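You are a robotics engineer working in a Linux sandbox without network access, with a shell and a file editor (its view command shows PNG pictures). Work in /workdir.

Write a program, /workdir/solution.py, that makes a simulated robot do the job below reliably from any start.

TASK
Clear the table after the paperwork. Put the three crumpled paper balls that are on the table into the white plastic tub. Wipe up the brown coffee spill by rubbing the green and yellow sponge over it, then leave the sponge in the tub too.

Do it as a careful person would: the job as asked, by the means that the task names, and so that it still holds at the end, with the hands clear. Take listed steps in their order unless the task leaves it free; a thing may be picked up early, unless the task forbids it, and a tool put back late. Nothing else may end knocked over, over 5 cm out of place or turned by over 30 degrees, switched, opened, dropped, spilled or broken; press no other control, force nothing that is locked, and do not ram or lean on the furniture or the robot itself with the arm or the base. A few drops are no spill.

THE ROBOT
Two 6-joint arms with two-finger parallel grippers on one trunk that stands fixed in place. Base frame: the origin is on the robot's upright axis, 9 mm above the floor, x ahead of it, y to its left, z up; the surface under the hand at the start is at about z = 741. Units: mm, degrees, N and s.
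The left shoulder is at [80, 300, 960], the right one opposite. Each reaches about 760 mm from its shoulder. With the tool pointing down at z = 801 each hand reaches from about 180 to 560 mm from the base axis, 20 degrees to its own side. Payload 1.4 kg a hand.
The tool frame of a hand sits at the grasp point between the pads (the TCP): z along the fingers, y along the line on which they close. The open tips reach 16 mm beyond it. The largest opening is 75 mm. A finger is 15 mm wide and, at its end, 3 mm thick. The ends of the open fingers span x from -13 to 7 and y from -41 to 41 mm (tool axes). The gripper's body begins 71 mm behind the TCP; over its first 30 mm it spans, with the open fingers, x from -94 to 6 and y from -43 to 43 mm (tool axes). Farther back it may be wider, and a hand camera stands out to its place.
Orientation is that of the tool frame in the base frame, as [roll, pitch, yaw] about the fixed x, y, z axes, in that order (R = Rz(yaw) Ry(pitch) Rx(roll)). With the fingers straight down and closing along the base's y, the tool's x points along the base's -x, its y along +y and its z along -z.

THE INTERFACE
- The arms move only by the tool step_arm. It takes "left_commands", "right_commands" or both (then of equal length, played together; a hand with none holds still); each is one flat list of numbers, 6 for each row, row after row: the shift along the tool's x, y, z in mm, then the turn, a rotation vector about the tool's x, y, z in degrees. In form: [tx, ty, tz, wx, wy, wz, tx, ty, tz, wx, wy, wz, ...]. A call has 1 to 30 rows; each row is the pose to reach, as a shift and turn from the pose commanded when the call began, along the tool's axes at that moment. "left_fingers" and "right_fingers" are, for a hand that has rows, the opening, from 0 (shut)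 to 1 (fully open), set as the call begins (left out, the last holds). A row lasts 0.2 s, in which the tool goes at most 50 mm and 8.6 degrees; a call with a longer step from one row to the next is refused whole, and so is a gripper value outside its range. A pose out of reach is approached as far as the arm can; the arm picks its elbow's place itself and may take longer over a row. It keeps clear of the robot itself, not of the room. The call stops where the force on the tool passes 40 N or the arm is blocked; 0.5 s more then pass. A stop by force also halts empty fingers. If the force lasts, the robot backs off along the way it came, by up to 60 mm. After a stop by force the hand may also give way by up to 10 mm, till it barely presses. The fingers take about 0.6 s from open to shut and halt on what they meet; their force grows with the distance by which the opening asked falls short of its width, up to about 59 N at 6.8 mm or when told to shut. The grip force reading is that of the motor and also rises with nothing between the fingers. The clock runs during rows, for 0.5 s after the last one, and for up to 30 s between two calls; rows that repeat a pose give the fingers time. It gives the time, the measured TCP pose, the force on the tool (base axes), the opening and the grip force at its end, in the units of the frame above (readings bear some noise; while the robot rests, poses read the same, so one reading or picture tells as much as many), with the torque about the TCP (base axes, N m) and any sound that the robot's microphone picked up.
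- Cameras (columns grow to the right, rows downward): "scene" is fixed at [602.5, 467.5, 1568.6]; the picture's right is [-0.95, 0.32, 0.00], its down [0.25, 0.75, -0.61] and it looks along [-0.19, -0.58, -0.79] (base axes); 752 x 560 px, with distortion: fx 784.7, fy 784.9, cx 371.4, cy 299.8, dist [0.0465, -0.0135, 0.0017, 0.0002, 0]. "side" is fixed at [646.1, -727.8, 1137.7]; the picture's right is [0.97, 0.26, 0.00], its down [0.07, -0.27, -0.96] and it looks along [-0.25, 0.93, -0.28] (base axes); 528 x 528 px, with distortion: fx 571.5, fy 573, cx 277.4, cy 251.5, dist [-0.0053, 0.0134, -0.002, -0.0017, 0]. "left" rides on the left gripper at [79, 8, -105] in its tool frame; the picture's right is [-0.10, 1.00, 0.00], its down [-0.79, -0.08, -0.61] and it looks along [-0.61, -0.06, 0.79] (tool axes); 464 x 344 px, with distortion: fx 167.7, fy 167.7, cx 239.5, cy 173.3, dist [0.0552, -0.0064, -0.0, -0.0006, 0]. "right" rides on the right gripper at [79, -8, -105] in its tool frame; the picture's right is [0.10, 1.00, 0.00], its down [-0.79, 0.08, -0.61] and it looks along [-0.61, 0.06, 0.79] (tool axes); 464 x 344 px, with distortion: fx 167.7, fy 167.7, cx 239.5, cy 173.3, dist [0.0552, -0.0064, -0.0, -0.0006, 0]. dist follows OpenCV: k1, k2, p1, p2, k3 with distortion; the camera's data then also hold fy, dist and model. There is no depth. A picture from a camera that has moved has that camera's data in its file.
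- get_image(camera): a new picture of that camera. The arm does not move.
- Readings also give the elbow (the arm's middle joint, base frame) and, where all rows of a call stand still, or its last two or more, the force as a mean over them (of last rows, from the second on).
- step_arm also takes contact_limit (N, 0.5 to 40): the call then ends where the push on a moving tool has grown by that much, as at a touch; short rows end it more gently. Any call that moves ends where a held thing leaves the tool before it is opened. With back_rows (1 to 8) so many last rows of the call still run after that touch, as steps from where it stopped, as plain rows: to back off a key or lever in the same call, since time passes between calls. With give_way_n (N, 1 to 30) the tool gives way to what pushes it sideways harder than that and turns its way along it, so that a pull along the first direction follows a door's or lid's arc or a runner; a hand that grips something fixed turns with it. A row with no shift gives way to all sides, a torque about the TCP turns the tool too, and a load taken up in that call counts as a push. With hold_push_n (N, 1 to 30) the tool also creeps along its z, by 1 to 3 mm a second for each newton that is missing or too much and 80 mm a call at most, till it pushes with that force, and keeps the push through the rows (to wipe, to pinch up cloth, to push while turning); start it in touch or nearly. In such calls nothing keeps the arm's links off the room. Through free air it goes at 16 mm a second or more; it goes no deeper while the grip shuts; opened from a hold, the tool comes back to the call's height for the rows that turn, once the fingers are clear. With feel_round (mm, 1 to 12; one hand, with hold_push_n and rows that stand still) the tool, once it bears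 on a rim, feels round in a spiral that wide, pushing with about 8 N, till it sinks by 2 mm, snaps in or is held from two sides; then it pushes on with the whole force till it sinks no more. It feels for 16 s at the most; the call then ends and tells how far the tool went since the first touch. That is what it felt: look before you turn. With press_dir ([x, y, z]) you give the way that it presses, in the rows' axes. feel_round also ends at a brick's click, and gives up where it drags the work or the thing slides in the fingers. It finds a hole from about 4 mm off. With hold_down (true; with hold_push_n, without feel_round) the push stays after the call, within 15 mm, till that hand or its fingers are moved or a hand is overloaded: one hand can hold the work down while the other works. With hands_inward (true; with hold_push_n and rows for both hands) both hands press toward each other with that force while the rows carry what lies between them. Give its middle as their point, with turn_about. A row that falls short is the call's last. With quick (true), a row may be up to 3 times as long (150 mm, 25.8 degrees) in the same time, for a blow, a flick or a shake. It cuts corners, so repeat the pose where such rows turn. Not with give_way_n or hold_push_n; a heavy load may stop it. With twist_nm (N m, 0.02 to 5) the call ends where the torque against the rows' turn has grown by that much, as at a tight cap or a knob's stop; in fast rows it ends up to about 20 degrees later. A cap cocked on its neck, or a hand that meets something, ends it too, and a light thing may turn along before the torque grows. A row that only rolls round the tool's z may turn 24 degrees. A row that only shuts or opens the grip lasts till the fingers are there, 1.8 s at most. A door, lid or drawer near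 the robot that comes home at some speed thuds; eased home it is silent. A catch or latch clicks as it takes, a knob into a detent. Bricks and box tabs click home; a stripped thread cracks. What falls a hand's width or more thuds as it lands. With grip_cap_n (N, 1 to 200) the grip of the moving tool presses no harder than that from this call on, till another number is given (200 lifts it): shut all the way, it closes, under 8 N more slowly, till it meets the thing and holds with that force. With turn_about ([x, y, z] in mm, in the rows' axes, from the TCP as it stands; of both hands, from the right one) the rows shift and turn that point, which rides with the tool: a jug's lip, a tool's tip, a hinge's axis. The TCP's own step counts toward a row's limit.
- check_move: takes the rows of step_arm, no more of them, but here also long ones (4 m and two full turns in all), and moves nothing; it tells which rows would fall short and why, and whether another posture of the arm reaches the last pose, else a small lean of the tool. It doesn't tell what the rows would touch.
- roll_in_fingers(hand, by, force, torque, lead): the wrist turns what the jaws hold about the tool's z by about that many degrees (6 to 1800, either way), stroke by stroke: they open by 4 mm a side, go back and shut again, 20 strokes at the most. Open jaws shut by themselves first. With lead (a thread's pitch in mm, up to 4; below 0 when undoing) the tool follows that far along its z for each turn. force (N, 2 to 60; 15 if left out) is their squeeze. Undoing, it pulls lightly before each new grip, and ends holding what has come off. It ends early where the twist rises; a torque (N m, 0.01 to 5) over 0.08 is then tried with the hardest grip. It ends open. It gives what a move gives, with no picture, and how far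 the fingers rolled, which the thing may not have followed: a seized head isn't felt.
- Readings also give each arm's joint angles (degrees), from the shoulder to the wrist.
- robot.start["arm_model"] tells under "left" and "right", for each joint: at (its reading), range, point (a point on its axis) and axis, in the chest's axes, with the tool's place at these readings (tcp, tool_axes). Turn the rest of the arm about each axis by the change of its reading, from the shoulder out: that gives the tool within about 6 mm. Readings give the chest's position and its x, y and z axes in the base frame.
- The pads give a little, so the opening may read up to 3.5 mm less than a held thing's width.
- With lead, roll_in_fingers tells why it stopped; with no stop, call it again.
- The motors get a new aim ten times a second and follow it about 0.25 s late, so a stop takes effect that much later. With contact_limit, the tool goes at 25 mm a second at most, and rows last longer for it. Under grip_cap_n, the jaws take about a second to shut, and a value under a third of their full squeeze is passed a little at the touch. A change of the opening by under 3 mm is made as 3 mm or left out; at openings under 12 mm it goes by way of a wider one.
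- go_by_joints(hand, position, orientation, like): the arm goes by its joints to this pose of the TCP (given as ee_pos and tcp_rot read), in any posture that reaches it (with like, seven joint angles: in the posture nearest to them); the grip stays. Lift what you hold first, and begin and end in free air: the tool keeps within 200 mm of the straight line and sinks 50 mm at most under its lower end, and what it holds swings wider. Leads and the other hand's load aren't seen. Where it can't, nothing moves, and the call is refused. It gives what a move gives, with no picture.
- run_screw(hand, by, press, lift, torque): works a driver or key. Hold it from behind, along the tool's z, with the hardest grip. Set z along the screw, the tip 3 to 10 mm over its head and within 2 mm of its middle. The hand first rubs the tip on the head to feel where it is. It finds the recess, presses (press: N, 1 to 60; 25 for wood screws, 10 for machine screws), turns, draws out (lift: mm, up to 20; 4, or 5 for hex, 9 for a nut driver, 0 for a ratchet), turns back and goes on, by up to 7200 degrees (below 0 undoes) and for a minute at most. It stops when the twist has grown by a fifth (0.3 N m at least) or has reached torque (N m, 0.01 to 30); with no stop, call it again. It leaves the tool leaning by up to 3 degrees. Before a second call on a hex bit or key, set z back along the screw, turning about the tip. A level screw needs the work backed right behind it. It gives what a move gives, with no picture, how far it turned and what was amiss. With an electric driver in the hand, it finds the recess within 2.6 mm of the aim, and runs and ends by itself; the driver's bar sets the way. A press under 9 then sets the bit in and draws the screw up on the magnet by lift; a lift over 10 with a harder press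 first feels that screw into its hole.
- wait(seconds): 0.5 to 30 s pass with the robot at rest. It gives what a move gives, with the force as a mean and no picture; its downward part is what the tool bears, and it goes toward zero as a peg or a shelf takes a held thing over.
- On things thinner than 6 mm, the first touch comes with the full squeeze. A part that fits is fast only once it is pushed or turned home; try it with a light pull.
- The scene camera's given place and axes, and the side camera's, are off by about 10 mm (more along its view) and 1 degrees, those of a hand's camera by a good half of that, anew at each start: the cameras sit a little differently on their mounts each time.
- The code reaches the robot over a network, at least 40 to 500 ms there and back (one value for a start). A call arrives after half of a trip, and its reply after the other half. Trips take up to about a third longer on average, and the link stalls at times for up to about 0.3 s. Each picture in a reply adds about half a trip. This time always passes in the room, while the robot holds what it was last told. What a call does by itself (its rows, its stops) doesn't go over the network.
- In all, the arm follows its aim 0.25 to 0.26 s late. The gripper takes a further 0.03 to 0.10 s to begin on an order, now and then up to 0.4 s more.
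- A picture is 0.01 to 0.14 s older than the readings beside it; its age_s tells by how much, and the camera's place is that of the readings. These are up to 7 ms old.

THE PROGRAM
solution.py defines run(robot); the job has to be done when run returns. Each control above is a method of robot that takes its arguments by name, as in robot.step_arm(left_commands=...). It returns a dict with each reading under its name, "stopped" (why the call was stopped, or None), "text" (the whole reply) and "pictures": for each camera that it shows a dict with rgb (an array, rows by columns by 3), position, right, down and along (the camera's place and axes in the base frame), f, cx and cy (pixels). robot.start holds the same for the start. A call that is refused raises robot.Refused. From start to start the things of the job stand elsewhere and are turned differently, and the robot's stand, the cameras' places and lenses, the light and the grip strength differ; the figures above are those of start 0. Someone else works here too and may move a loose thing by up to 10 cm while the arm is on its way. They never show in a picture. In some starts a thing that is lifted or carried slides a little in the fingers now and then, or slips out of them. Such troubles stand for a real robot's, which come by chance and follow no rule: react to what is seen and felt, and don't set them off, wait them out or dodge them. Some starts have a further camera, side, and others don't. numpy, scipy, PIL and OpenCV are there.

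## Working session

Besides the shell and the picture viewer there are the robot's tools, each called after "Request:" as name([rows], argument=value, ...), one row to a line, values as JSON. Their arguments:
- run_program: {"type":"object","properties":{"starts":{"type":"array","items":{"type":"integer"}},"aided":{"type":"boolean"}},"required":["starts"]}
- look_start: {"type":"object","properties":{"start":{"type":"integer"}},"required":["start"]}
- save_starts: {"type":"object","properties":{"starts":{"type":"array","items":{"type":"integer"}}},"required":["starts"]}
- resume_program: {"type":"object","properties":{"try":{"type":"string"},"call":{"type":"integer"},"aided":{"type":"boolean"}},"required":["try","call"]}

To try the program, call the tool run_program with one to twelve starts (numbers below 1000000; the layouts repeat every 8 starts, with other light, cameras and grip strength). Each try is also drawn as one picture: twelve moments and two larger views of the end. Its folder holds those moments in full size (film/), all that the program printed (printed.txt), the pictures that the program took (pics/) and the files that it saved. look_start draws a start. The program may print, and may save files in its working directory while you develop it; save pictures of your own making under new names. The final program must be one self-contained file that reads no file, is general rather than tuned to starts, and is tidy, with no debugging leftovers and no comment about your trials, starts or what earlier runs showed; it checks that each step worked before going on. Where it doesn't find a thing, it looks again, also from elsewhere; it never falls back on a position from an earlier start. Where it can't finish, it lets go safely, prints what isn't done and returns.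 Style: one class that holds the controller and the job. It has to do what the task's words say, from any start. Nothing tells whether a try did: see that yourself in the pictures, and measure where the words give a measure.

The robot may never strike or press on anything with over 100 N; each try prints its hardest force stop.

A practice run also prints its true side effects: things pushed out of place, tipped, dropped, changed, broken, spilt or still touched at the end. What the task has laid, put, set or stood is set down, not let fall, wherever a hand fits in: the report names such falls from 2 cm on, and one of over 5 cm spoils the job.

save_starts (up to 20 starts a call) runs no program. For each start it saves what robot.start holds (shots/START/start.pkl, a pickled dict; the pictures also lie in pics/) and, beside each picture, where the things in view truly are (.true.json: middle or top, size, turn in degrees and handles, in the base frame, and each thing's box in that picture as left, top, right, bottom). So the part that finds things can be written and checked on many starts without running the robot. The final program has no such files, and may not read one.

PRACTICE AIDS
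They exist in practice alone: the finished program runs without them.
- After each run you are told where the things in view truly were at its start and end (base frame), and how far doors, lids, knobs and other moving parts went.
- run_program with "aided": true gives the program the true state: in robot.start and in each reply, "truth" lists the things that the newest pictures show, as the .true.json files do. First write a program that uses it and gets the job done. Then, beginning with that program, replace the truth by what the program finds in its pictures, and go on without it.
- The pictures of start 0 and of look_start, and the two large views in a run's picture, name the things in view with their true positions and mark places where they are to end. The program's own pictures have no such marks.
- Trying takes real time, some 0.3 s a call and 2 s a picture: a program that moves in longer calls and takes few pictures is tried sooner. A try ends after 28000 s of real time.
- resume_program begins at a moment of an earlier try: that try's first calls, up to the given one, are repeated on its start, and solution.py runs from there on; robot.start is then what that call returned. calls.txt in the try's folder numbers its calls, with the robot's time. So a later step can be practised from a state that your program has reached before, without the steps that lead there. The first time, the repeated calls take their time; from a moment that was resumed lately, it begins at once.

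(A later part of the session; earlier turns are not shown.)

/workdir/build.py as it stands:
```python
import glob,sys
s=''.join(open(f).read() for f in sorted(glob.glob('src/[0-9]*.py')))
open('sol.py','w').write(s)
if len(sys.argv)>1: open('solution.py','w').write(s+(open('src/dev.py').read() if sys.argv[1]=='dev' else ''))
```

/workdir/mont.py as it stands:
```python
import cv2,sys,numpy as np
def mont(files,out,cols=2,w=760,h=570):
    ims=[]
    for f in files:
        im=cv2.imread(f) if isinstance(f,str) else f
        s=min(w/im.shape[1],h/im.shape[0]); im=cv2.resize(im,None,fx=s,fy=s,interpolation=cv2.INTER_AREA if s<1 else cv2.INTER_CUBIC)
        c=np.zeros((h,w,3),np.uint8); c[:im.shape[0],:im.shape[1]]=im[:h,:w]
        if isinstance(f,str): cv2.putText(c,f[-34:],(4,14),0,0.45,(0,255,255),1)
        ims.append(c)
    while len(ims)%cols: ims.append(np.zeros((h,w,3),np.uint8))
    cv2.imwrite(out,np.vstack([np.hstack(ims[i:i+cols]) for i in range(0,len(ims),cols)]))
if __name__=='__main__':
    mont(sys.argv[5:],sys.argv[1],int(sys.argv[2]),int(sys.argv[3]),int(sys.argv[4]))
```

Request:
run_program(starts=[173448,284561,395674,506787,617892,728901,839014,940127,151240,262353,373466,484579])

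```text
start 173448: the program ran to its end; ended at 375 s after 174 calls; force stops 0; side effects: none; picture: runs/037_start173448/film.png
truly, at the start (base frame, mm): paper ball middle [503.0, -107.0, 778.0], turned -171.0 degrees; white tub middle [353.0, 157.0, 807.0], turned -176.0 degrees; paper ball middle [459.0, -2.0, 778.0], turned -83.0 degrees; paper ball middle [609.0, 118.0, 777.0], turned -58.0 degrees; sponge middle [318.0, -3.0, 774.0]; eraser middle [556.0, 236.0, 763.0], turned -156.0 degrees; stapler arm middle [597.0, -250.0, 797.0], turned to -0.0 degrees (shut 0.0, open 5.0); staple carrier middle [597.0, -251.0, 785.0], turned to -0.0 degrees (shut 0.0, open 10.0); staple magazine middle [596.0, -234.0, 781.0], slid to 0.0 (shut 0.0, open 60.0); stapler middle [597.0, -251.0, 765.0], turned -177.0 degrees; loose job slip middle [446.0, 524.0, 758.0], its own corners [[407.0, 575.0, 757.0], [410.0, 470.0, 757.0], [484.0, 473.0, 757.0], [481.0, 578.0, 758.0]], 100% lying open; third printed page middle [307.0, -572.0, 757.0], its own corners [[404.0, -388.0, 757.0], [188.0, -401.0, 757.0], [210.0, -756.0, 761.0], [425.0, -743.0, 759.0]], 100% lying open; second printed page middle [309.0, -574.0, 758.0], its own corners [[408.0, -391.0, 758.0], [193.0, -401.0, 758.0], [211.0, -757.0, 761.0], [426.0, -746.0, 759.0]], 100% lying open; first printed page middle [309.0, -575.0, 758.0], its own corners [[407.0, -391.0, 758.0], [191.0, -403.0, 758.0], [211.0, -758.0, 762.0], [426.0, -747.0, 760.0]], 100% lying open; cardboard tray middle [590.0, -527.0, 782.0], turned -176.0 degrees; slip pad middle [549.0, 561.0, 761.0], turned -81.0 degrees
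truly, at the end (base frame, mm): paper ball middle [333.0, 127.0, 781.0], turned -123.0 degrees; white tub middle [355.0, 153.0, 807.0], turned -176.0 degrees; paper ball middle [266.0, 152.0, 780.0], turned -90.0 degrees; paper ball middle [328.0, 181.0, 780.0], turned -61.0 degrees; sponge middle [409.0, 154.0, 777.0]; third printed page middle [307.0, -572.0, 757.0], its own corners [[404.0, -388.0, 757.0], [188.0, -401.0, 757.0], [210.0, -756.0, 761.0], [425.0, -743.0, 759.0]], 100% lying open; first printed page middle [309.0, -575.0, 758.0], its own corners [[407.0, -391.0, 758.0], [191.0, -403.0, 758.0], [211.0, -758.0, 762.0], [426.0, -747.0, 760.0]], 100% lying open; second printed page middle [309.0, -574.0, 758.0], its own corners [[408.0, -391.0, 758.0], [193.0, -401.0, 758.0], [211.0, -757.0, 761.0], [426.0, -746.0, 759.0]], 100% lying open
truly, parts that move: stapler arm turns from 0 (shut) to 5 (open) degrees: -0 at the start, -0 to -0 on the way, -0 at the end; staple carrier turns from 0 (shut) to 10 (open) degrees: -0 at the start, -0 to -0 on the way, -0 at the end; staple magazine slides from 0 (shut) to 60 (open) mm: 0 at the start, 0 to 0 on the way, 0 at the end; punch lever turns from 0 (shut) to 17 (open) degrees: -0 at the start, -0 to -0 on the way, -0 at the end; punch pins slides from 0 (shut) to 9 (open) mm: -0 at the start, -0 to -0 on the way, -0 at the end
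The desk is cleared.

start 284561: the program ran to its end; ended at 403 s after 197 calls; force stops 0; side effects: none; picture: runs/037_start284561/film.png
truly, at the start (base frame, mm): paper ball middle [459.0, -466.0, 774.0], turned -58.0 degrees; white tub middle [462.0, -106.0, 803.0], turned 142.0 degrees; paper ball middle [422.0, -396.0, 774.0], turned 139.0 degrees; paper ball middle [689.0, -362.0, 773.0], turned 102.0 degrees; sponge middle [389.0, -259.0, 770.0]; staple magazine middle [379.0, -559.0, 777.0], slid to 0.0 (shut 0.0, open 60.0); stapler arm middle [369.0, -572.0, 793.0], turned to -0.0 degrees (shut 0.0, open 5.0); staple carrier middle [369.0, -572.0, 781.0], turned to -0.0 degrees (shut 0.0, open 10.0); stapler middle [368.0, -573.0, 761.0], turned 141.0 degrees; eraser middle [665.0, -184.0, 759.0], turned 162.0 degrees; marker pen middle [806.0, -264.0, 763.0], turned 157.0 degrees; loose job slip middle [778.0, 103.0, 754.0], its own corners [[784.0, 167.0, 754.0], [716.0, 87.0, 754.0], [772.0, 39.0, 754.0], [840.0, 119.0, 754.0]], 100% lying open
truly, at the end (base frame, mm): paper ball middle [435.0, -113.0, 777.0], turned 25.0 degrees; white tub middle [466.0, -107.0, 804.0], turned 143.0 degrees; paper ball middle [405.0, -56.0, 777.0], turned 153.0 degrees; paper ball middle [521.0, -159.0, 777.0], turned 108.0 degrees; sponge middle [532.0, -138.0, 800.0]; third printed page middle [-62.0, -615.0, 754.0], its own corners [[133.0, -544.0, 754.0], [-35.0, -408.0, 754.0], [-258.0, -686.0, 757.0], [-90.0, -821.0, 755.0]], 100% lying open; second printed page middle [-61.0, -617.0, 754.0], its own corners [[135.0, -548.0, 754.0], [-32.0, -411.0, 754.0], [-258.0, -686.0, 757.0], [-91.0, -823.0, 756.0]], 100% lying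 open; first printed page middle [-63.0, -618.0, 754.0], its own corners [[133.0, -548.0, 754.0], [-34.0, -411.0, 754.0], [-259.0, -688.0, 758.0], [-92.0, -824.0, 756.0]], 100% lying open; stapler arm middle [369.0, -572.0, 793.0], turned to -0.0 degrees (shut 0.0, open 5.0); staple carrier middle [369.0, -572.0, 781.0], turned to -0.0 degrees (shut 0.0, open 10.0); cardboard tray middle [177.0, -772.0, 778.0], turned 142.0 degrees; staple magazine middle [379.0, -559.0, 777.0], slid to 0.0 (shut 0.0, open 60.0); stapler middle [368.0, -573.0, 761.0], turned 141.0 degrees
truly, parts that move: staple magazine slides from 0 (shut) to 60 (open) mm: 0 at the start, 0 to 0 on the way, 0 at the end; stapler arm turns from 0 (shut) to 5 (open) degrees: -0 at the start, -0 to -0 on the way, -0 at the end; staple carrier turns from 0 (shut) to 10 (open) degrees: -0 at the start, -0 to -0 on the way, -0 at the end; punch lever turns from 0 (shut) to 17 (open) degrees: -0 at the start, -0 to -0 on the way, -0 at the end; punch pins slides from 0 (shut) to 9 (open) mm: -0 at the start, -0 to -0 on the way, -0 at the end
The desk is cleared.

start 395674: the program ran to its end; ended at 400 s after 190 calls; force stops 0; side effects: none; picture: runs/037_start395674/film.png
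truly, at the start (base frame, mm): paper ball middle [530.0, -46.0, 761.0], turned 120.0 degrees; white tub middle [354.0, 214.0, 791.0], turned -174.0 degrees; paper ball middle [569.0, 178.0, 762.0], turned -92.0 degrees; paper ball middle [574.0, 101.0, 761.0], turned -98.0 degrees; sponge middle [289.0, -77.0, 757.0]; eraser middle [554.0, 299.0, 747.0], turned -154.0 degrees; stapler arm middle [611.0, -185.0, 781.0], turned to -0.0 degrees (shut 0.0, open 5.0); third printed page middle [331.0, -516.0, 741.0], its own corners [[422.0, -329.0, 741.0], [207.0, -349.0, 741.0], [240.0, -703.0, 745.0], [455.0, -684.0, 743.0]], 100% lying open; second printed page middle [333.0, -518.0, 742.0], its own corners [[427.0, -332.0, 742.0], [211.0, -349.0, 742.0], [240.0, -704.0, 745.0], [456.0, -686.0, 743.0]], 100% lying open; first printed page middle [333.0, -519.0, 742.0], its own corners [[425.0, -332.0, 742.0], [210.0, -351.0, 742.0], [240.0, -706.0, 746.0], [456.0, -687.0, 744.0]], 100% lying open; staple carrier middle [611.0, -186.0, 769.0], turned to -0.0 degrees (shut 0.0, open 10.0); staple magazine middle [609.0, -169.0, 765.0], slid to 0.0 (shut 0.0, open 60.0); stapler middle [611.0, -186.0, 749.0], turned -175.0 degrees; cardboard tray middle [612.0, -462.0, 766.0], turned -174.0 degrees; loose job slip middle [435.0, 584.0, 742.0], its own corners [[394.0, 634.0, 741.0], [401.0, 529.0, 741.0], [475.0, 534.0, 741.0], [468.0, 639.0, 741.0]], 100% lying open; marker pen middle [710.0, 340.0, 750.0], turned -159.0 degrees
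truly, at the end (base frame, mm): paper ball middle [333.0, 244.0, 764.0], turned 73.0 degrees; white tub middle [355.0, 212.0, 791.0], turned -174.0 degrees; paper ball middle [334.0, 185.0, 764.0], turned -32.0 degrees; paper ball middle [268.0, 205.0, 764.0], turned -116.0 degrees; sponge middle [414.0, 221.0, 760.0]; third printed page middle [331.0, -516.0, 741.0], its own corners [[422.0, -329.0, 741.0], [207.0, -349.0, 741.0], [240.0, -703.0, 745.0], [455.0, -684.0, 743.0]], 100% lying open; first printed page middle [333.0, -519.0, 742.0], its own corners [[425.0, -332.0, 742.0], [210.0, -351.0, 742.0], [240.0, -706.0, 746.0], [456.0, -687.0, 744.0]], 100% lying open; second printed page middle [333.0, -518.0, 742.0], its own corners [[427.0, -332.0, 742.0], [211.0, -349.0, 742.0], [240.0, -704.0, 745.0], [456.0, -686.0, 743.0]], 100% lying open
truly, parts that move: stapler arm turns from 0 (shut) to 5 (open) degrees: -0 at the start, -0 to -0 on the way, -0 at the end; staple carrier turns from 0 (shut) to 10 (open) degrees: -0 at the start, -0 to -0 on the way, -0 at the end; staple magazine slides from 0 (shut) to 60 (open) mm: 0 at the start, 0 to 0 on the way, 0 at the end; punch lever turns from 0 (shut) to 17 (open) degrees: -0 at the start, -0 to -0 on the way, -0 at the end; punch pins slides from 0 (shut) to 9 (open) mm: -0 at the start, -0 to -0 on the way, -0 at the end
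The desk is cleared.

start 506787: the program ran to its end; ended at 474 s after 199 calls; force stops 0; side effects: none; picture: runs/037_start506787/film.png
truly, at the start (base frame, mm): paper ball middle [674.0, -147.0, 765.0], turned -117.0 degrees; white tub middle [347.0, 87.0, 795.0], turned -178.0 degrees; paper ball middle [455.0, -85.0, 766.0], turned -16.0 degrees; paper ball middle [690.0, -24.0, 765.0], turned 67.0 degrees; sponge middle [264.0, -83.0, 761.0]; stapler arm middle [578.0, -328.0, 785.0], turned to -0.0 degrees (shut 0.0, open 5.0); loose job slip middle [452.0, 451.0, 746.0], its own corners [[415.0, 504.0, 745.0], [415.0, 399.0, 745.0], [489.0, 399.0, 745.0], [489.0, 504.0, 745.0]], 100% lying open; staple carrier middle [578.0, -328.0, 773.0], turned to -0.0 degrees (shut 0.0, open 10.0); staple magazine middle [578.0, -312.0, 769.0], slid to 0.0 (shut 0.0, open 60.0); stapler middle [578.0, -329.0, 753.0], turned -178.0 degrees; eraser middle [552.0, 160.0, 751.0], turned -158.0 degrees; slip pad middle [556.0, 485.0, 749.0], turned -83.0 degrees; rubber stamp middle [432.0, 581.0, 784.0], turned -98.0 degrees; marker pen middle [711.0, 190.0, 754.0], turned -163.0 degrees; cardboard tray middle [562.0, -604.0, 770.0], turned -178.0 degrees; punch lever middle [756.0, 351.0, 800.0], turned to -0.0 degrees (shut 0.0, open 17.0)
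truly, at the end (base frame, mm): paper ball middle [330.0, 50.0, 768.0], turned -47.0 degrees; white tub middle [351.0, 90.0, 795.0], turned -178.0 degrees; paper ball middle [265.0, 88.0, 768.0], turned -48.0 degrees; paper ball middle [316.0, 95.0, 772.0], turned -8.0 degrees; sponge middle [397.0, 87.0, 764.0]; third printed page middle [278.0, -640.0, 745.0], its own corners [[381.0, -459.0, 745.0], [165.0, -465.0, 745.0], [175.0, -821.0, 749.0], [390.0, -815.0, 747.0]], 100% lying open; first printed page middle [279.0, -643.0, 746.0], its own corners [[383.0, -463.0, 746.0], [167.0, -467.0, 746.0], [175.0, -823.0, 750.0], [391.0, -818.0, 748.0]], 100% lying open; second printed page middle [280.0, -642.0, 746.0], its own corners [[385.0, -462.0, 746.0], [169.0, -466.0, 746.0], [175.0, -821.0, 749.0], [391.0, -818.0, 747.0]], 100% lying open
truly, parts that move: stapler arm turns from 0 (shut) to 5 (open) degrees: -0 at the start, -0 to -0 on the way, -0 at the end; staple carrier turns from 0 (shut) to 10 (open) degrees: -0 at the start, -0 to -0 on the way, -0 at the end; staple magazine slides from 0 (shut) to 60 (open) mm: 0 at the start, 0 to 0 on the way, 0 at the end; punch lever turns from 0 (shut) to 17 (open) degrees: -0 at the start, -0 to -0 on the way, -0 at the end; punch pins slides from 0 (shut) to 9 (open) mm: -0 at the start, -0 to -0 on the way, -0 at the end
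The desk is cleared.

start 617892: the program ran to its end; ended at 440 s after 186 calls; force stops 0; side effects: none; picture: runs/037_start617892/film.png
truly, at the start (base frame, mm): paper ball middle [316.0, -602.0, 764.0], turned 66.0 degrees; white tub middle [440.0, -201.0, 794.0], turned 141.0 degrees; paper ball middle [388.0, -433.0, 764.0], turned -2.0 degrees; paper ball middle [680.0, -457.0, 764.0], turned 121.0 degrees; sponge middle [228.0, -294.0, 760.0]; stapler arm middle [341.0, -665.0, 784.0], turned to -0.0 degrees (shut 0.0, open 5.0); staple carrier middle [340.0, -666.0, 772.0], turned to -0.0 degrees (shut 0.0, open 10.0); staple magazine middle [351.0, -653.0, 768.0], slid to 0.0 (shut 0.0, open 60.0); stapler middle [340.0, -666.0, 752.0], turned 140.0 degrees; cardboard tray middle [146.0, -863.0, 769.0], turned 141.0 degrees; second printed page middle [-90.0, -705.0, 744.0], its own corners [[107.0, -639.0, 744.0], [-58.0, -499.0, 744.0], [-288.0, -771.0, 748.0], [-123.0, -911.0, 746.0]], 100% lying open; third printed page middle [-91.0, -702.0, 744.0], its own corners [[105.0, -634.0, 744.0], [-61.0, -496.0, 744.0], [-288.0, -771.0, 747.0], [-122.0, -908.0, 745.0]], 100% lying open; first printed page middle [-92.0, -705.0, 745.0], its own corners [[105.0, -638.0, 744.0], [-61.0, -500.0, 744.0], [-289.0, -773.0, 748.0], [-123.0, -911.0, 746.0]], 100% lying open
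truly, at the end (base frame, mm): paper ball middle [411.0, -210.0, 767.0], turned -173.0 degrees; white tub middle [443.0, -202.0, 794.0], turned 141.0 degrees; paper ball middle [378.0, -148.0, 767.0], turned -36.0 degrees; paper ball middle [468.0, -235.0, 767.0], turned 94.0 degrees; sponge middle [495.0, -227.0, 788.0]; third printed page middle [-91.0, -702.0, 744.0], its own corners [[105.0, -634.0, 744.0], [-61.0, -496.0, 744.0], [-288.0, -771.0, 747.0], [-122.0, -908.0, 745.0]], 100% lying open; second printed page middle [-90.0, -705.0, 744.0], its own corners [[107.0, -639.0, 744.0], [-58.0, -499.0, 744.0], [-288.0, -771.0, 748.0], [-123.0, -911.0, 746.0]], 100% lying open; first printed page middle [-92.0, -705.0, 745.0], its own corners [[105.0, -638.0, 744.0], [-61.0, -500.0, 744.0], [-289.0, -773.0, 748.0], [-123.0, -911.0, 746.0]], 100% lying open
truly, parts that move: stapler arm turns from 0 (shut) to 5 (open) degrees: -0 at the start, -0 to -0 on the way, -0 at the end; staple carrier turns from 0 (shut) to 10 (open) degrees: -0 at the start, -0 to -0 on the way, -0 at the end; staple magazine slides from 0 (shut) to 60 (open) mm: 0 at the start, 0 to 0 on the way, 0 at the end; punch lever turns from 0 (shut) to 17 (open) degrees: -0 at the start, -0 to -0 on the way, -0 at the end; punch pins slides from 0 (shut) to 9 (open) mm: -0 at the start, -0 to -0 on the way, -0 at the end
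The desk is cleared.

start 728901: the program ran to its end; ended at 561 s after 215 calls; force stops 0; side effects: none; picture: runs/037_start728901/film.png
truly, at the start (base frame, mm): paper ball middle [488.0, -185.0, 762.0], turned -138.0 degrees; white tub middle [333.0, 55.0, 791.0], turned -177.0 degrees; paper ball middle [440.0, -76.0, 762.0], turned -110.0 degrees; paper ball middle [575.0, 65.0, 761.0], turned -175.0 degrees; sponge middle [244.0, -144.0, 758.0]; loose job slip middle [432.0, 421.0, 742.0], its own corners [[394.0, 473.0, 742.0], [396.0, 368.0, 742.0], [470.0, 370.0, 742.0], [468.0, 475.0, 742.0]], 100% lying open; stapler arm middle [571.0, -355.0, 781.0], turned to -0.0 degrees (shut 0.0, open 5.0); staple magazine middle [571.0, -339.0, 765.0], slid to 0.0 (shut 0.0, open 60.0); staple carrier middle [571.0, -356.0, 769.0], turned to -0.0 degrees (shut 0.0, open 10.0); stapler middle [572.0, -356.0, 749.0], turned -177.0 degrees; slip pad middle [535.0, 457.0, 745.0], turned -82.0 degrees; eraser middle [537.0, 132.0, 747.0], turned -157.0 degrees; rubber stamp middle [410.0, 550.0, 780.0], turned -97.0 degrees; punch lever middle [738.0, 327.0, 797.0], turned to -0.0 degrees (shut 0.0, open 17.0); marker pen middle [696.0, 165.0, 751.0], turned -162.0 degrees; punch pins middle [748.0, 328.0, 775.0], slid to -0.0 (shut 0.0, open 9.0)
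truly, at the end (base frame, mm): paper ball middle [254.0, 54.0, 765.0], turned -128.0 degrees; white tub middle [334.0, 55.0, 792.0], turned -177.0 degrees; paper ball middle [307.0, 23.0, 764.0], turned 13.0 degrees; paper ball middle [313.0, 91.0, 764.0], turned 161.0 degrees; sponge middle [388.0, 60.0, 761.0]; third printed page middle [276.0, -673.0, 742.0], its own corners [[376.0, -490.0, 742.0], [160.0, -500.0, 742.0], [176.0, -855.0, 745.0], [392.0, -846.0, 743.0]], 100% lying open; second printed page middle [279.0, -674.0, 742.0], its own corners [[380.0, -493.0, 742.0], [165.0, -500.0, 742.0], [177.0, -856.0, 745.0], [393.0, -848.0, 744.0]], 100% lying open; first printed page middle [278.0, -675.0, 742.0], its own corners [[379.0, -493.0, 742.0], [163.0, -502.0, 742.0], [177.0, -857.0, 746.0], [393.0, -849.0, 744.0]], 100% lying open
truly, parts that move: stapler arm turns from 0 (shut) to 5 (open) degrees: -0 at the start, -0 to -0 on the way, -0 at the end; staple magazine slides from 0 (shut) to 60 (open) mm: 0 at the start, 0 to 0 on the way, 0 at the end; staple carrier turns from 0 (shut) to 10 (open) degrees: -0 at the start, -0 to -0 on the way, -0 at the end; punch lever turns from 0 (shut) to 17 (open) degrees: -0 at the start, -0 to -0 on the way, -0 at the end; punch pins slides from 0 (shut) to 9 (open) mm: -0 at the start, -0 to -0 on the way, -0 at the end; ink pad lid turns from 0 (shut) to 178 (open) degrees: 178 at the start, 178 to 178 on the way, 178 at the end
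The desk is cleared.

start 839014: the program ran to its end; ended at 411 s after 190 calls; force stops 0; side effects: none; picture: runs/037_start839014/film.png
truly, at the start (base frame, mm): paper ball middle [662.0, -24.0, 780.0], turned 160.0 degrees; white tub middle [433.0, 224.0, 810.0], turned -177.0 degrees; paper ball middle [713.0, 71.0, 780.0], turned -124.0 degrees; paper ball middle [538.0, 78.0, 779.0], turned 145.0 degrees; sponge middle [403.0, 40.0, 776.0]; third printed page middle [379.0, -505.0, 760.0], its own corners [[478.0, -322.0, 760.0], [262.0, -332.0, 760.0], [280.0, -688.0, 763.0], [495.0, -677.0, 761.0]], 100% lying open; second printed page middle [381.0, -506.0, 760.0], its own corners [[482.0, -324.0, 760.0], [267.0, -332.0, 760.0], [280.0, -688.0, 764.0], [496.0, -680.0, 762.0]], 100% lying open; first printed page middle [380.0, -507.0, 760.0], its own corners [[481.0, -325.0, 760.0], [265.0, -334.0, 760.0], [280.0, -690.0, 764.0], [496.0, -680.0, 762.0]], 100% lying open; eraser middle [637.0, 301.0, 765.0], turned -157.0 degrees; stapler arm middle [673.0, -186.0, 799.0], turned to -0.0 degrees (shut 0.0, open 5.0); staple carrier middle [673.0, -187.0, 787.0], turned to -0.0 degrees (shut 0.0, open 10.0); stapler middle [673.0, -187.0, 768.0], turned -177.0 degrees; staple magazine middle [672.0, -170.0, 784.0], slid to 0.0 (shut 0.0, open 60.0); cardboard tray middle [662.0, -463.0, 784.0], turned -177.0 degrees; loose job slip middle [530.0, 590.0, 760.0], its own corners [[492.0, 642.0, 760.0], [494.0, 537.0, 760.0], [568.0, 538.0, 760.0], [566.0, 643.0, 760.0]], 100% lying open; marker pen middle [795.0, 335.0, 769.0], turned -162.0 degrees
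truly, at the end (base frame, mm): paper ball middle [398.0, 208.0, 787.0], turned -86.0 degrees; white tub middle [431.0, 219.0, 810.0], turned -178.0 degrees; paper ball middle [442.0, 182.0, 783.0], turned -142.0 degrees; paper ball middle [354.0, 217.0, 782.0], turned -73.0 degrees; sponge middle [473.0, 228.0, 793.0]; third printed page middle [379.0, -505.0, 760.0], its own corners [[478.0, -322.0, 760.0], [262.0, -332.0, 760.0], [280.0, -688.0, 763.0], [495.0, -677.0, 761.0]], 100% lying open; first printed page middle [380.0, -507.0, 760.0], its own corners [[481.0, -325.0, 760.0], [265.0, -334.0, 760.0], [280.0, -690.0, 764.0], [496.0, -680.0, 762.0]], 100% lying open; second printed page middle [381.0, -506.0, 760.0], its own corners [[482.0, -324.0, 760.0], [267.0, -332.0, 760.0], [280.0, -688.0, 764.0], [496.0, -680.0, 762.0]], 100% lying open
truly, parts that move: stapler arm turns from 0 (shut) to 5 (open) degrees: -0 at the start, -0 to -0 on the way, -0 at the end; staple carrier turns from 0 (shut) to 10 (open) degrees: -0 at the start, -0 to -0 on the way, -0 at the end; staple magazine slides from 0 (shut) to 60 (open) mm: 0 at the start, 0 to 0 on the way, 0 at the end; punch lever turns from 0 (shut) to 17 (open) degrees: -0 at the start, -0 to -0 on the way, -0 at the end
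The desk is cleared.

start 940127: the program ran to its end; ended at 652 s after 262 calls; force stops 0; side effects: none; picture: runs/037_start940127/film.png
truly, at the start (base frame, mm): paper ball middle [671.0, -72.0, 770.0], turned 173.0 degrees; white tub middle [393.0, 151.0, 800.0], turned -174.0 degrees; paper ball middle [668.0, 15.0, 770.0], turned -98.0 degrees; paper ball middle [736.0, 98.0, 770.0], turned -162.0 degrees; sponge middle [486.0, -20.0, 766.0]; eraser middle [592.0, 239.0, 755.0], turned -154.0 degrees; loose job slip middle [471.0, 522.0, 750.0], its own corners [[430.0, 572.0, 750.0], [438.0, 467.0, 750.0], [512.0, 473.0, 750.0], [504.0, 577.0, 750.0]], 100% lying open; stapler arm middle [654.0, -245.0, 790.0], turned to -0.0 degrees (shut 0.0, open 5.0); staple carrier middle [654.0, -246.0, 778.0], turned to -0.0 degrees (shut 0.0, open 10.0); staple magazine middle [652.0, -230.0, 774.0], slid to 0.0 (shut 0.0, open 60.0); stapler middle [654.0, -247.0, 758.0], turned -174.0 degrees; third printed page middle [376.0, -579.0, 750.0], its own corners [[466.0, -391.0, 750.0], [251.0, -413.0, 750.0], [287.0, -767.0, 753.0], [502.0, -745.0, 751.0]], 100% lying open; second printed page middle [379.0, -580.0, 750.0], its own corners [[471.0, -393.0, 750.0], [255.0, -413.0, 750.0], [287.0, -767.0, 754.0], [502.0, -748.0, 752.0]], 100% lying open; first printed page middle [378.0, -581.0, 751.0], its own corners [[469.0, -394.0, 750.0], [254.0, -414.0, 750.0], [288.0, -769.0, 754.0], [503.0, -748.0, 752.0]], 100% lying open; slip pad middle [573.0, 563.0, 754.0], turned -79.0 degrees; cardboard tray middle [657.0, -522.0, 775.0], turned -174.0 degrees
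truly, at the end (base frame, mm): paper ball middle [314.0, 134.0, 773.0], turned 173.0 degrees; white tub middle [395.0, 147.0, 800.0], turned -173.0 degrees; paper ball middle [372.0, 109.0, 772.0], turned -62.0 degrees; paper ball middle [376.0, 180.0, 773.0], turned 126.0 degrees; sponge middle [448.0, 140.0, 769.0]; third printed page middle [376.0, -579.0, 750.0], its own corners [[466.0, -391.0, 750.0], [251.0, -413.0, 750.0], [287.0, -767.0, 753.0], [502.0, -745.0, 751.0]], 100% lying open; first printed page middle [378.0, -581.0, 751.0], its own corners [[469.0, -394.0, 750.0], [254.0, -414.0, 750.0], [288.0, -769.0, 754.0], [503.0, -748.0, 752.0]], 100% lying open; second printed page middle [379.0, -580.0, 750.0], its own corners [[471.0, -393.0, 750.0], [255.0, -413.0, 750.0], [287.0, -767.0, 754.0], [502.0, -748.0, 752.0]], 100% lying open
truly, parts that move: stapler arm turns from 0 (shut) to 5 (open) degrees: -0 at the start, -0 to -0 on the way, -0 at the end; staple carrier turns from 0 (shut) to 10 (open) degrees: -0 at the start, -0 to -0 on the way, -0 at the end; staple magazine slides from 0 (shut) to 60 (open) mm: 0 at the start, 0 to 0 on the way, 0 at the end; punch lever turns from 0 (shut) to 17 (open) degrees: -0 at the start, -0 to -0 on the way, -0 at the end; punch pins slides from 0 (shut) to 9 (open) mm: -0 at the start, -0 to -0 on the way, -0 at the end
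The desk is cleared.

start 151240: the program ran to its end; ended at 421 s after 175 calls; force stops 0; side effects: none; picture: runs/037_start151240/film.png
truly, at the start (base frame, mm): paper ball middle [503.0, -107.0, 772.0], turned -171.0 degrees; white tub middle [353.0, 157.0, 802.0], turned -176.0 degrees; paper ball middle [459.0, -2.0, 772.0], turned -83.0 degrees; paper ball middle [609.0, 118.0, 771.0], turned -58.0 degrees; sponge middle [318.0, -3.0, 768.0]; eraser middle [556.0, 236.0, 757.0], turned -156.0 degrees; stapler arm middle [597.0, -250.0, 791.0], turned to -0.0 degrees (shut 0.0, open 5.0); staple carrier middle [597.0, -251.0, 779.0], turned to -0.0 degrees (shut 0.0, open 10.0); staple magazine middle [596.0, -234.0, 776.0], slid to 0.0 (shut 0.0, open 60.0); stapler middle [597.0, -251.0, 760.0], turned -177.0 degrees; loose job slip middle [446.0, 524.0, 752.0], its own corners [[407.0, 575.0, 752.0], [410.0, 470.0, 752.0], [484.0, 473.0, 752.0], [481.0, 578.0, 752.0]], 100% lying open; third printed page middle [307.0, -572.0, 752.0], its own corners [[404.0, -388.0, 752.0], [188.0, -401.0, 752.0], [210.0, -756.0, 755.0], [425.0, -743.0, 753.0]], 100% lying open; second printed page middle [309.0, -574.0, 752.0], its own corners [[408.0, -391.0, 752.0], [193.0, -401.0, 752.0], [211.0, -757.0, 756.0], [426.0, -746.0, 754.0]], 100% lying open; first printed page middle [309.0, -575.0, 752.0], its own corners [[407.0, -391.0, 752.0], [191.0, -403.0, 752.0], [211.0, -758.0, 756.0], [426.0, -747.0, 754.0]], 100% lying open; cardboard tray middle [590.0, -527.0, 776.0], turned -176.0 degrees; slip pad middle [549.0, 561.0, 756.0], turned -81.0 degrees
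truly, at the end (base frame, mm): paper ball middle [344.0, 130.0, 775.0], turned -89.0 degrees; white tub middle [353.0, 156.0, 802.0], turned -176.0 degrees; paper ball middle [264.0, 154.0, 774.0], turned -85.0 degrees; paper ball middle [329.0, 182.0, 774.0], turned -59.0 degrees; sponge middle [411.0, 159.0, 771.0]; third printed page middle [307.0, -572.0, 752.0], its own corners [[404.0, -388.0, 752.0], [188.0, -401.0, 752.0], [210.0, -756.0, 755.0], [425.0, -743.0, 753.0]], 100% lying open; first printed page middle [309.0, -575.0, 752.0], its own corners [[407.0, -391.0, 752.0], [191.0, -403.0, 752.0], [211.0, -758.0, 756.0], [426.0, -747.0, 754.0]], 100% lying open; second printed page middle [309.0, -574.0, 752.0], its own corners [[408.0, -391.0, 752.0], [193.0, -401.0, 752.0], [211.0, -757.0, 756.0], [426.0, -746.0, 754.0]], 100% lying open
truly, parts that move: stapler arm turns from 0 (shut) to 5 (open) degrees: -0 at the start, -0 to -0 on the way, -0 at the end; staple carrier turns from 0 (shut) to 10 (open) degrees: -0 at the start, -0 to -0 on the way, -0 at the end; staple magazine slides from 0 (shut) to 60 (open) mm: 0 at the start, 0 to 0 on the way, 0 at the end; punch lever turns from 0 (shut) to 17 (open) degrees: -0 at the start, -0 to -0 on the way, -0 at the end; punch pins slides from 0 (shut) to 9 (open) mm: -0 at the start, -0 to -0 on the way, -0 at the end
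The desk is cleared.

start 262353: the program ran to its end; ended at 360 s after 175 calls; force stops 0; side effects: none; picture: runs/037_start262353/film.png
truly, at the start (base frame, mm): paper ball middle [459.0, -466.0, 780.0], turned -58.0 degrees; white tub middle [462.0, -106.0, 809.0], turned 142.0 degrees; paper ball middle [422.0, -396.0, 780.0], turned 139.0 degrees; paper ball middle [689.0, -362.0, 779.0], turned 102.0 degrees; sponge middle [389.0, -259.0, 776.0]; staple magazine middle [379.0, -559.0, 783.0], slid to 0.0 (shut 0.0, open 60.0); stapler arm middle [369.0, -572.0, 799.0], turned to -0.0 degrees (shut 0.0, open 5.0); staple carrier middle [369.0, -572.0, 787.0], turned to -0.0 degrees (shut 0.0, open 10.0); stapler middle [368.0, -573.0, 767.0], turned 141.0 degrees; eraser middle [665.0, -184.0, 765.0], turned 162.0 degrees; marker pen middle [806.0, -264.0, 768.0], turned 157.0 degrees; loose job slip middle [778.0, 103.0, 760.0], its own corners [[784.0, 167.0, 760.0], [716.0, 87.0, 760.0], [772.0, 39.0, 760.0], [840.0, 119.0, 760.0]], 100% lying open
truly, at the end (base frame, mm): paper ball middle [426.0, -112.0, 783.0], turned 23.0 degrees; white tub middle [461.0, -108.0, 809.0], turned 141.0 degrees; paper ball middle [395.0, -51.0, 783.0], turned 153.0 degrees; paper ball middle [469.0, -136.0, 782.0], turned 72.0 degrees; sponge middle [514.0, -133.0, 797.0]; third printed page middle [-62.0, -615.0, 760.0], its own corners [[133.0, -544.0, 760.0], [-35.0, -408.0, 760.0], [-258.0, -686.0, 763.0], [-90.0, -821.0, 761.0]], 100% lying open; second printed page middle [-61.0, -617.0, 760.0], its own corners [[135.0, -548.0, 760.0], [-32.0, -411.0, 760.0], [-258.0, -686.0, 763.0], [-91.0, -823.0, 762.0]], 100% lying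 open; first printed page middle [-63.0, -618.0, 760.0], its own corners [[133.0, -548.0, 760.0], [-34.0, -411.0, 760.0], [-259.0, -688.0, 764.0], [-92.0, -824.0, 762.0]], 100% lying open; stapler arm middle [369.0, -572.0, 799.0], turned to -0.0 degrees (shut 0.0, open 5.0); staple carrier middle [369.0, -572.0, 787.0], turned to -0.0 degrees (shut 0.0, open 10.0); cardboard tray middle [177.0, -772.0, 784.0], turned 142.0 degrees; staple magazine middle [379.0, -559.0, 783.0], slid to 0.0 (shut 0.0, open 60.0); stapler middle [368.0, -573.0, 767.0], turned 141.0 degrees
truly, parts that move: staple magazine slides from 0 (shut) to 60 (open) mm: 0 at the start, 0 to 0 on the way, 0 at the end; stapler arm turns from 0 (shut) to 5 (open) degrees: -0 at the start, -0 to -0 on the way, -0 at the end; staple carrier turns from 0 (shut) to 10 (open) degrees: -0 at the start, -0 to -0 on the way, -0 at the end; punch lever turns from 0 (shut) to 17 (open) degrees: -0 at the start, -0 to -0 on the way, -0 at the end; punch pins slides from 0 (shut) to 9 (open) mm: -0 at the start, -0 to -0 on the way, -0 at the end
The desk is cleared.

start 373466: the program ran to its end; ended at 447 s after 190 calls; force stops 0; side effects: none; picture: runs/037_start373466/film.png
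truly, at the start (base frame, mm): paper ball middle [530.0, -46.0, 768.0], turned 120.0 degrees; white tub middle [354.0, 214.0, 798.0], turned -174.0 degrees; paper ball middle [569.0, 178.0, 769.0], turned -92.0 degrees; paper ball middle [574.0, 101.0, 768.0], turned -98.0 degrees; sponge middle [289.0, -77.0, 764.0]; eraser middle [554.0, 299.0, 754.0], turned -154.0 degrees; stapler arm middle [611.0, -185.0, 788.0], turned to -0.0 degrees (shut 0.0, open 5.0); staple carrier middle [611.0, -186.0, 776.0], turned to -0.0 degrees (shut 0.0, open 10.0); third printed page middle [331.0, -516.0, 748.0], its own corners [[422.0, -329.0, 748.0], [207.0, -349.0, 748.0], [240.0, -703.0, 752.0], [455.0, -684.0, 750.0]], 100% lying open; second printed page middle [333.0, -518.0, 749.0], its own corners [[427.0, -332.0, 748.0], [211.0, -349.0, 748.0], [240.0, -704.0, 752.0], [456.0, -686.0, 750.0]], 100% lying open; first printed page middle [333.0, -519.0, 749.0], its own corners [[425.0, -332.0, 749.0], [210.0, -351.0, 749.0], [240.0, -706.0, 753.0], [456.0, -687.0, 751.0]], 100% lying open; staple magazine middle [609.0, -169.0, 772.0], slid to 0.0 (shut 0.0, open 60.0); stapler middle [611.0, -186.0, 756.0], turned -175.0 degrees; cardboard tray middle [612.0, -462.0, 773.0], turned -174.0 degrees; loose job slip middle [435.0, 584.0, 749.0], its own corners [[394.0, 634.0, 748.0], [401.0, 529.0, 748.0], [475.0, 534.0, 748.0], [468.0, 639.0, 748.0]], 100% lying open; marker pen middle [710.0, 340.0, 757.0], turned -159.0 degrees
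truly, at the end (base frame, mm): paper ball middle [337.0, 241.0, 771.0], turned 89.0 degrees; white tub middle [356.0, 207.0, 798.0], turned -176.0 degrees; paper ball middle [338.0, 173.0, 772.0], turned 4.0 degrees; paper ball middle [269.0, 202.0, 771.0], turned -106.0 degrees; sponge middle [415.0, 215.0, 767.0]; third printed page middle [331.0, -516.0, 748.0], its own corners [[422.0, -329.0, 748.0], [207.0, -349.0, 748.0], [240.0, -703.0, 752.0], [455.0, -684.0, 750.0]], 100% lying open; first printed page middle [333.0, -519.0, 749.0], its own corners [[425.0, -332.0, 749.0], [210.0, -351.0, 749.0], [240.0, -706.0, 753.0], [456.0, -687.0, 751.0]], 100% lying open; second printed page middle [333.0, -518.0, 749.0], its own corners [[427.0, -332.0, 748.0], [211.0, -349.0, 748.0], [240.0, -704.0, 752.0], [456.0, -686.0, 750.0]], 100% lying open
truly, parts that move: stapler arm turns from 0 (shut) to 5 (open) degrees: -0 at the start, -0 to -0 on the way, -0 at the end; staple carrier turns from 0 (shut) to 10 (open) degrees: -0 at the start, -0 to -0 on the way, -0 at the end; staple magazine slides from 0 (shut) to 60 (open) mm: 0 at the start, 0 to 0 on the way, 0 at the end; punch lever turns from 0 (shut) to 17 (open) degrees: -0 at the start, -0 to -0 on the way, -0 at the end; punch pins slides from 0 (shut) to 9 (open) mm: -0 at the start, -0 to -0 on the way, -0 at the end
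The desk is cleared.

start 484579: the program ran to its end; ended at 416 s after 177 calls; force stops 0; side effects: none; picture: runs/037_start484579/film.png
truly, at the start (base frame, mm): paper ball middle [722.0, -96.0, 774.0], turned -117.0 degrees; white tub middle [395.0, 139.0, 804.0], turned -178.0 degrees; paper ball middle [503.0, -33.0, 774.0], turned -16.0 degrees; paper ball middle [738.0, 28.0, 774.0], turned 67.0 degrees; sponge middle [312.0, -31.0, 770.0]; stapler arm middle [626.0, -276.0, 794.0], turned to -0.0 degrees (shut 0.0, open 5.0); staple carrier middle [626.0, -277.0, 782.0], turned to -0.0 degrees (shut 0.0, open 10.0); staple magazine middle [626.0, -260.0, 778.0], slid to 0.0 (shut 0.0, open 60.0); eraser middle [601.0, 211.0, 759.0], turned -158.0 degrees; loose job slip middle [500.0, 503.0, 754.0], its own corners [[463.0, 555.0, 754.0], [463.0, 450.0, 754.0], [537.0, 450.0, 754.0], [537.0, 555.0, 754.0]], 100% lying open; stapler middle [626.0, -277.0, 762.0], turned -178.0 degrees; third printed page middle [326.0, -588.0, 754.0], its own corners [[429.0, -408.0, 754.0], [213.0, -413.0, 754.0], [223.0, -769.0, 757.0], [439.0, -763.0, 755.0]], 100% lying open; second printed page middle [328.0, -590.0, 754.0], its own corners [[433.0, -410.0, 754.0], [217.0, -414.0, 754.0], [223.0, -770.0, 758.0], [439.0, -766.0, 756.0]], 100% lying open; first printed page middle [327.0, -591.0, 755.0], its own corners [[431.0, -411.0, 754.0], [215.0, -416.0, 754.0], [223.0, -771.0, 758.0], [439.0, -767.0, 756.0]], 100% lying open; slip pad middle [604.0, 537.0, 758.0], turned -83.0 degrees; cardboard tray middle [610.0, -553.0, 779.0], turned -178.0 degrees
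truly, at the end (base frame, mm): paper ball middle [365.0, 103.0, 777.0], turned -52.0 degrees; white tub middle [388.0, 141.0, 804.0], turned 179.0 degrees; paper ball middle [299.0, 140.0, 776.0], turned -19.0 degrees; paper ball middle [347.0, 170.0, 777.0], turned -14.0 degrees; sponge middle [444.0, 127.0, 773.0]; third printed page middle [326.0, -588.0, 754.0], its own corners [[429.0, -408.0, 754.0], [213.0, -413.0, 754.0], [223.0, -769.0, 757.0], [439.0, -763.0, 755.0]], 100% lying open; first printed page middle [327.0, -591.0, 755.0], its own corners [[431.0, -411.0, 754.0], [215.0, -416.0, 754.0], [223.0, -771.0, 758.0], [439.0, -767.0, 756.0]], 100% lying open; second printed page middle [328.0, -590.0, 754.0], its own corners [[433.0, -410.0, 754.0], [217.0, -414.0, 754.0], [223.0, -770.0, 758.0], [439.0, -766.0, 756.0]], 100% lying open
truly, parts that move: stapler arm turns from 0 (shut) to 5 (open) degrees: -0 at the start, -0 to -0 on the way, -0 at the end; staple carrier turns from 0 (shut) to 10 (open) degrees: -0 at the start, -0 to -0 on the way, -0 at the end; staple magazine slides from 0 (shut) to 60 (open) mm: 0 at the start, 0 to 0 on the way, 0 at the end; punch lever turns from 0 (shut) to 17 (open) degrees: -0 at the start, -0 to -0 on the way, -0 at the end; punch pins slides from 0 (shut) to 9 (open) mm: -0 at the start, -0 to -0 on the way, -0 at the end
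The desk is cleared.
```

```bash
cd /workdir; ./seq 037 | sed 's/ 042R//'; python t42.py 037 >/dev/null; python -c "
import cv2,numpy as np
cv2.imwrite('v/a.png',cv2.resize(np.hstack([cv2.imread('v/a.png'),cv2.imread('v/b.png')]),None,fx=.7,fy=.7,interpolation=cv2.INTER_AREA))"
```

```text
151240 049Ls 054L 065Ls 068Ls 075L 077L 083Rs 087R 098Rs 101Rs 107R 110R 116Ls 120L 130Ls 133Ls 139L 141L 145Ls 152Rs 156R 178R 180R 182Rs 185Rs 191R 193R 199Ls 
173448 049Ls 054L 065Ls 068Ls 075L 077L 084Rs 088R 099Rs 102Rs 108R 110R 117Ls 121L 131Ls 134Ls 140L 142L 146Ls 153Rs 157R 178R 180R 182Rs 185Rs 191R 193R 199Ls 
262353 048Rs 052R 064Rs 067Rs 074R 076R 080Rs 084R 095Rs 098Rs 104R 107R 110Rs 114R 125Rs 128Rs 134R 136R 140Rs 143Rs 147R 167R 169R 181R 183R 185Rs 188Rs 194R 196R 199Rs 
284561 048Rs 052R 064Rs 067Rs 074R 076R 080Rs 084R 095Rs 098Rs 104R 107R 110Rs 114R 125Rs 128Rs 134R 136R 140Rss 146L 148L 150L 155R 157R 159R 164Rs 167Rs 171R 190R 193R 204R 206R 208Rs 211Rs 217R 219R 222Rs 
373466 048Ls 052L 064Ls 067Ls 074L 076L 080Ls 084L 095Ls 098Ls 104L 107L 110Ls 114L 124Ls 128Ls 134L 136L 140Ls 146Rs 150R 171R 173R 180R 182R 189Ls 193L 203Ls 206Ls 212L 214L 217Ls 
395674 048Ls 052L 064Ls 067Ls 074L 076L 080Ls 084L 095Ls 098Ls 104L 107L 110Ls 114L 125Ls 128Ls 134L 136L 140Ls 146Rs 150R 171R 173R 180R 182R 189Ls 193L 203Ls 206Ls 212L 214L 217Ls 
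484579 049Ls 053L 065Ls 068Ls 075L 077L 085Rs 089R 100Rs 103Rs 109R 112R 119Ls 123L 133Ls 136Ls 142L 144L 148Ls 155Rs 159R 181R 183R 185Rs 188Rs 194R 196R 202Ls 
506787 048Rs 052R 064Rs 067Rs 074R 076R 080Rs 084R 095Rs 098Rs 104R 107R 115Ls 119L 129Ls 132Ls 138L 140L 144Ls 147Ls 158Ls 165Rs 169R 190R 192R 195Rs 198Rs 204R 206R 212Ls 215Ls 225Ls 
617892 049Rs 053R 065Rs 068Rs 075R 077R 081Rs 085R 096Rs 099Rs 105R 108R 111Rs 115R 126Rs 129Rs 135R 137R 141Rs 144Rs 148R 171R 173R 180R 182R 185Rs 189R 199Rs 202Rs 208R 210R 213Rs 
728901 045R 051Rs 055R 067Rs 070Rs 077R 079R 083Rs 087R 091Rs 095R 106Rs 109Rs 115R 118R 125Ls 129L 139Ls 142Ls 148L 150L 154Ls 160Rs 164Rs d 179L 181L 183L 188R 190R 192R 197Rs 201R 222R 224R 226Rs 230Rs 236R 238R 245Ls 
839014 048Ls 053L 065Ls 068Ls 075L 077L 081Ls 085L 096Ls 099Ls 105L 108L 111Ls 115L 125Ls 128Ls 134L 136L 140Ls 146Rs 150R 171R 174R 180R 182R 189Ls 193L 203Ls 206Ls 212L 214L 217Ls 
940127 049Rs 053R 065Rs 068Rs 075R 077R 081Rs 085Rs d 102L 104L 107L 112R 114R 116R 123Ls 127L 137Ls 140Ls 146L 148L 155Rs 159R 174Ls 177Ls 181L 196Rs 200R 213Ls 217L 227Ls 230Ls 236L 238L 241Ls 247Rs 251R 272R 274R 276Rs 279Rs 285R 287R 292Ls 
```

View /workdir/v/a.png

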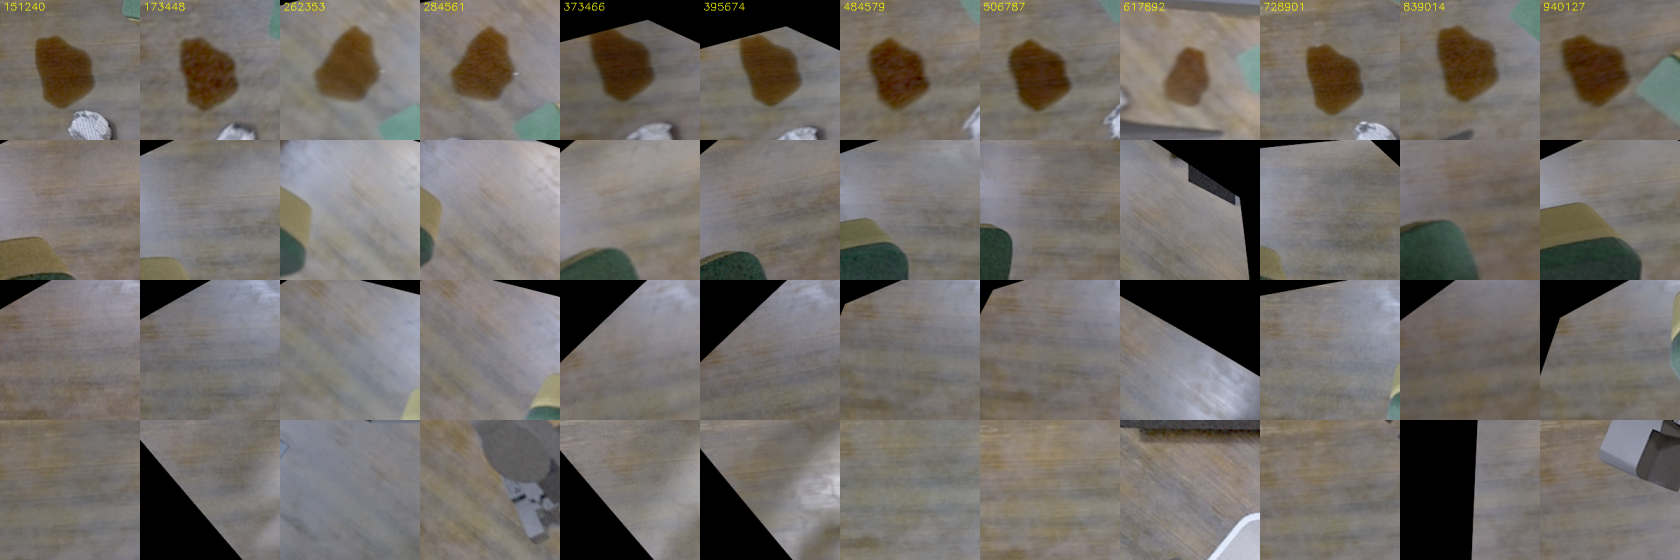

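```bash
cd /workdir; A=runs/037_start940127/pics; B=runs/037_start728901/pics; python mont.py v/a.png 5 320 237 $A/081_right.png $A/085_right.png $A/155_right.png $A/159_right.png $A/174_left.png $A/181_left.png $A/196_right.png $A/200_right.png $A/213_left.png $A/217_left.png $B/160_right.png $B/164_right.png $B/197_right.png $B/201_right.png $B/245_left.png
```

```text
(no output)
```

View /workdir/v/a.png

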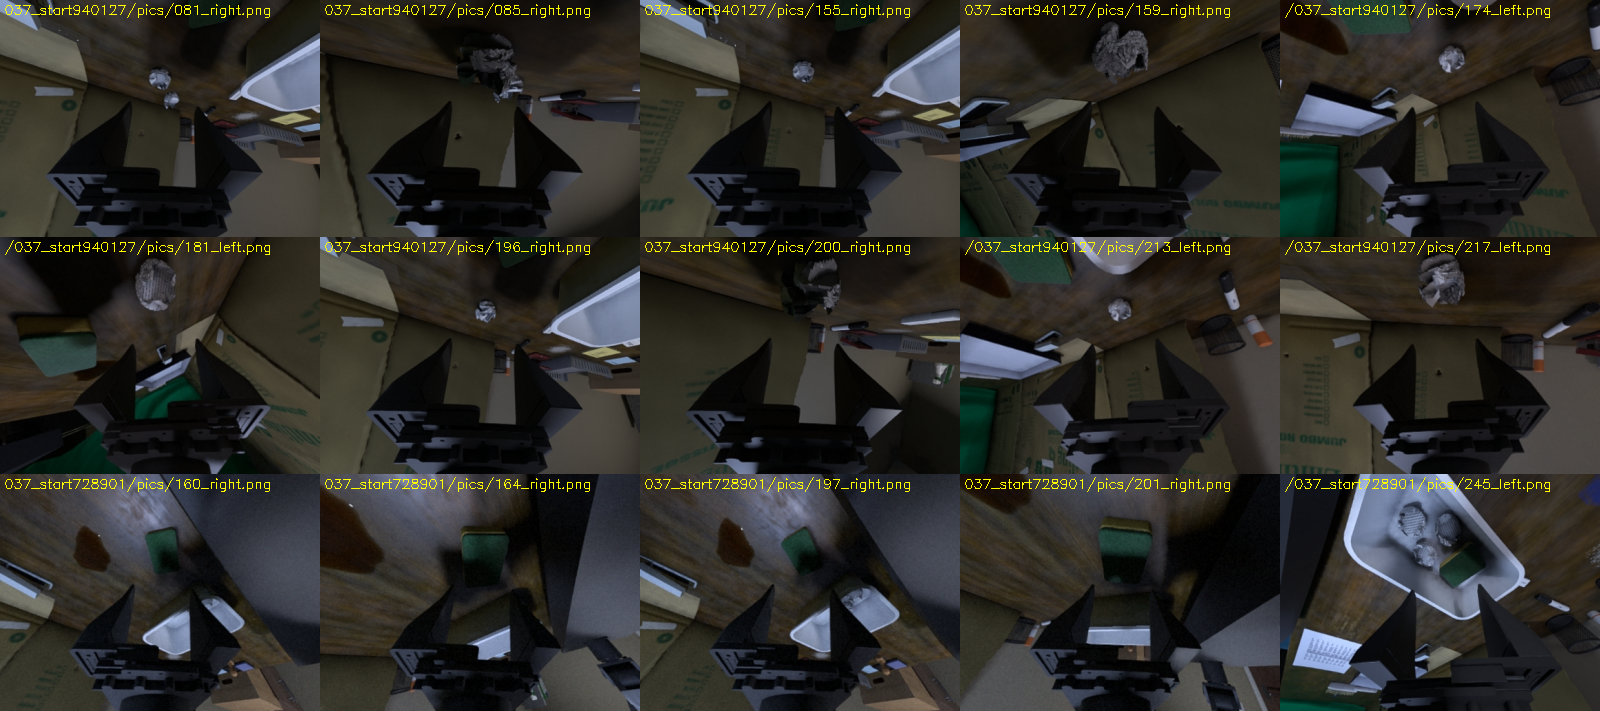

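```bash
cd /workdir && python build.py dev
```

```text
(no output)
```

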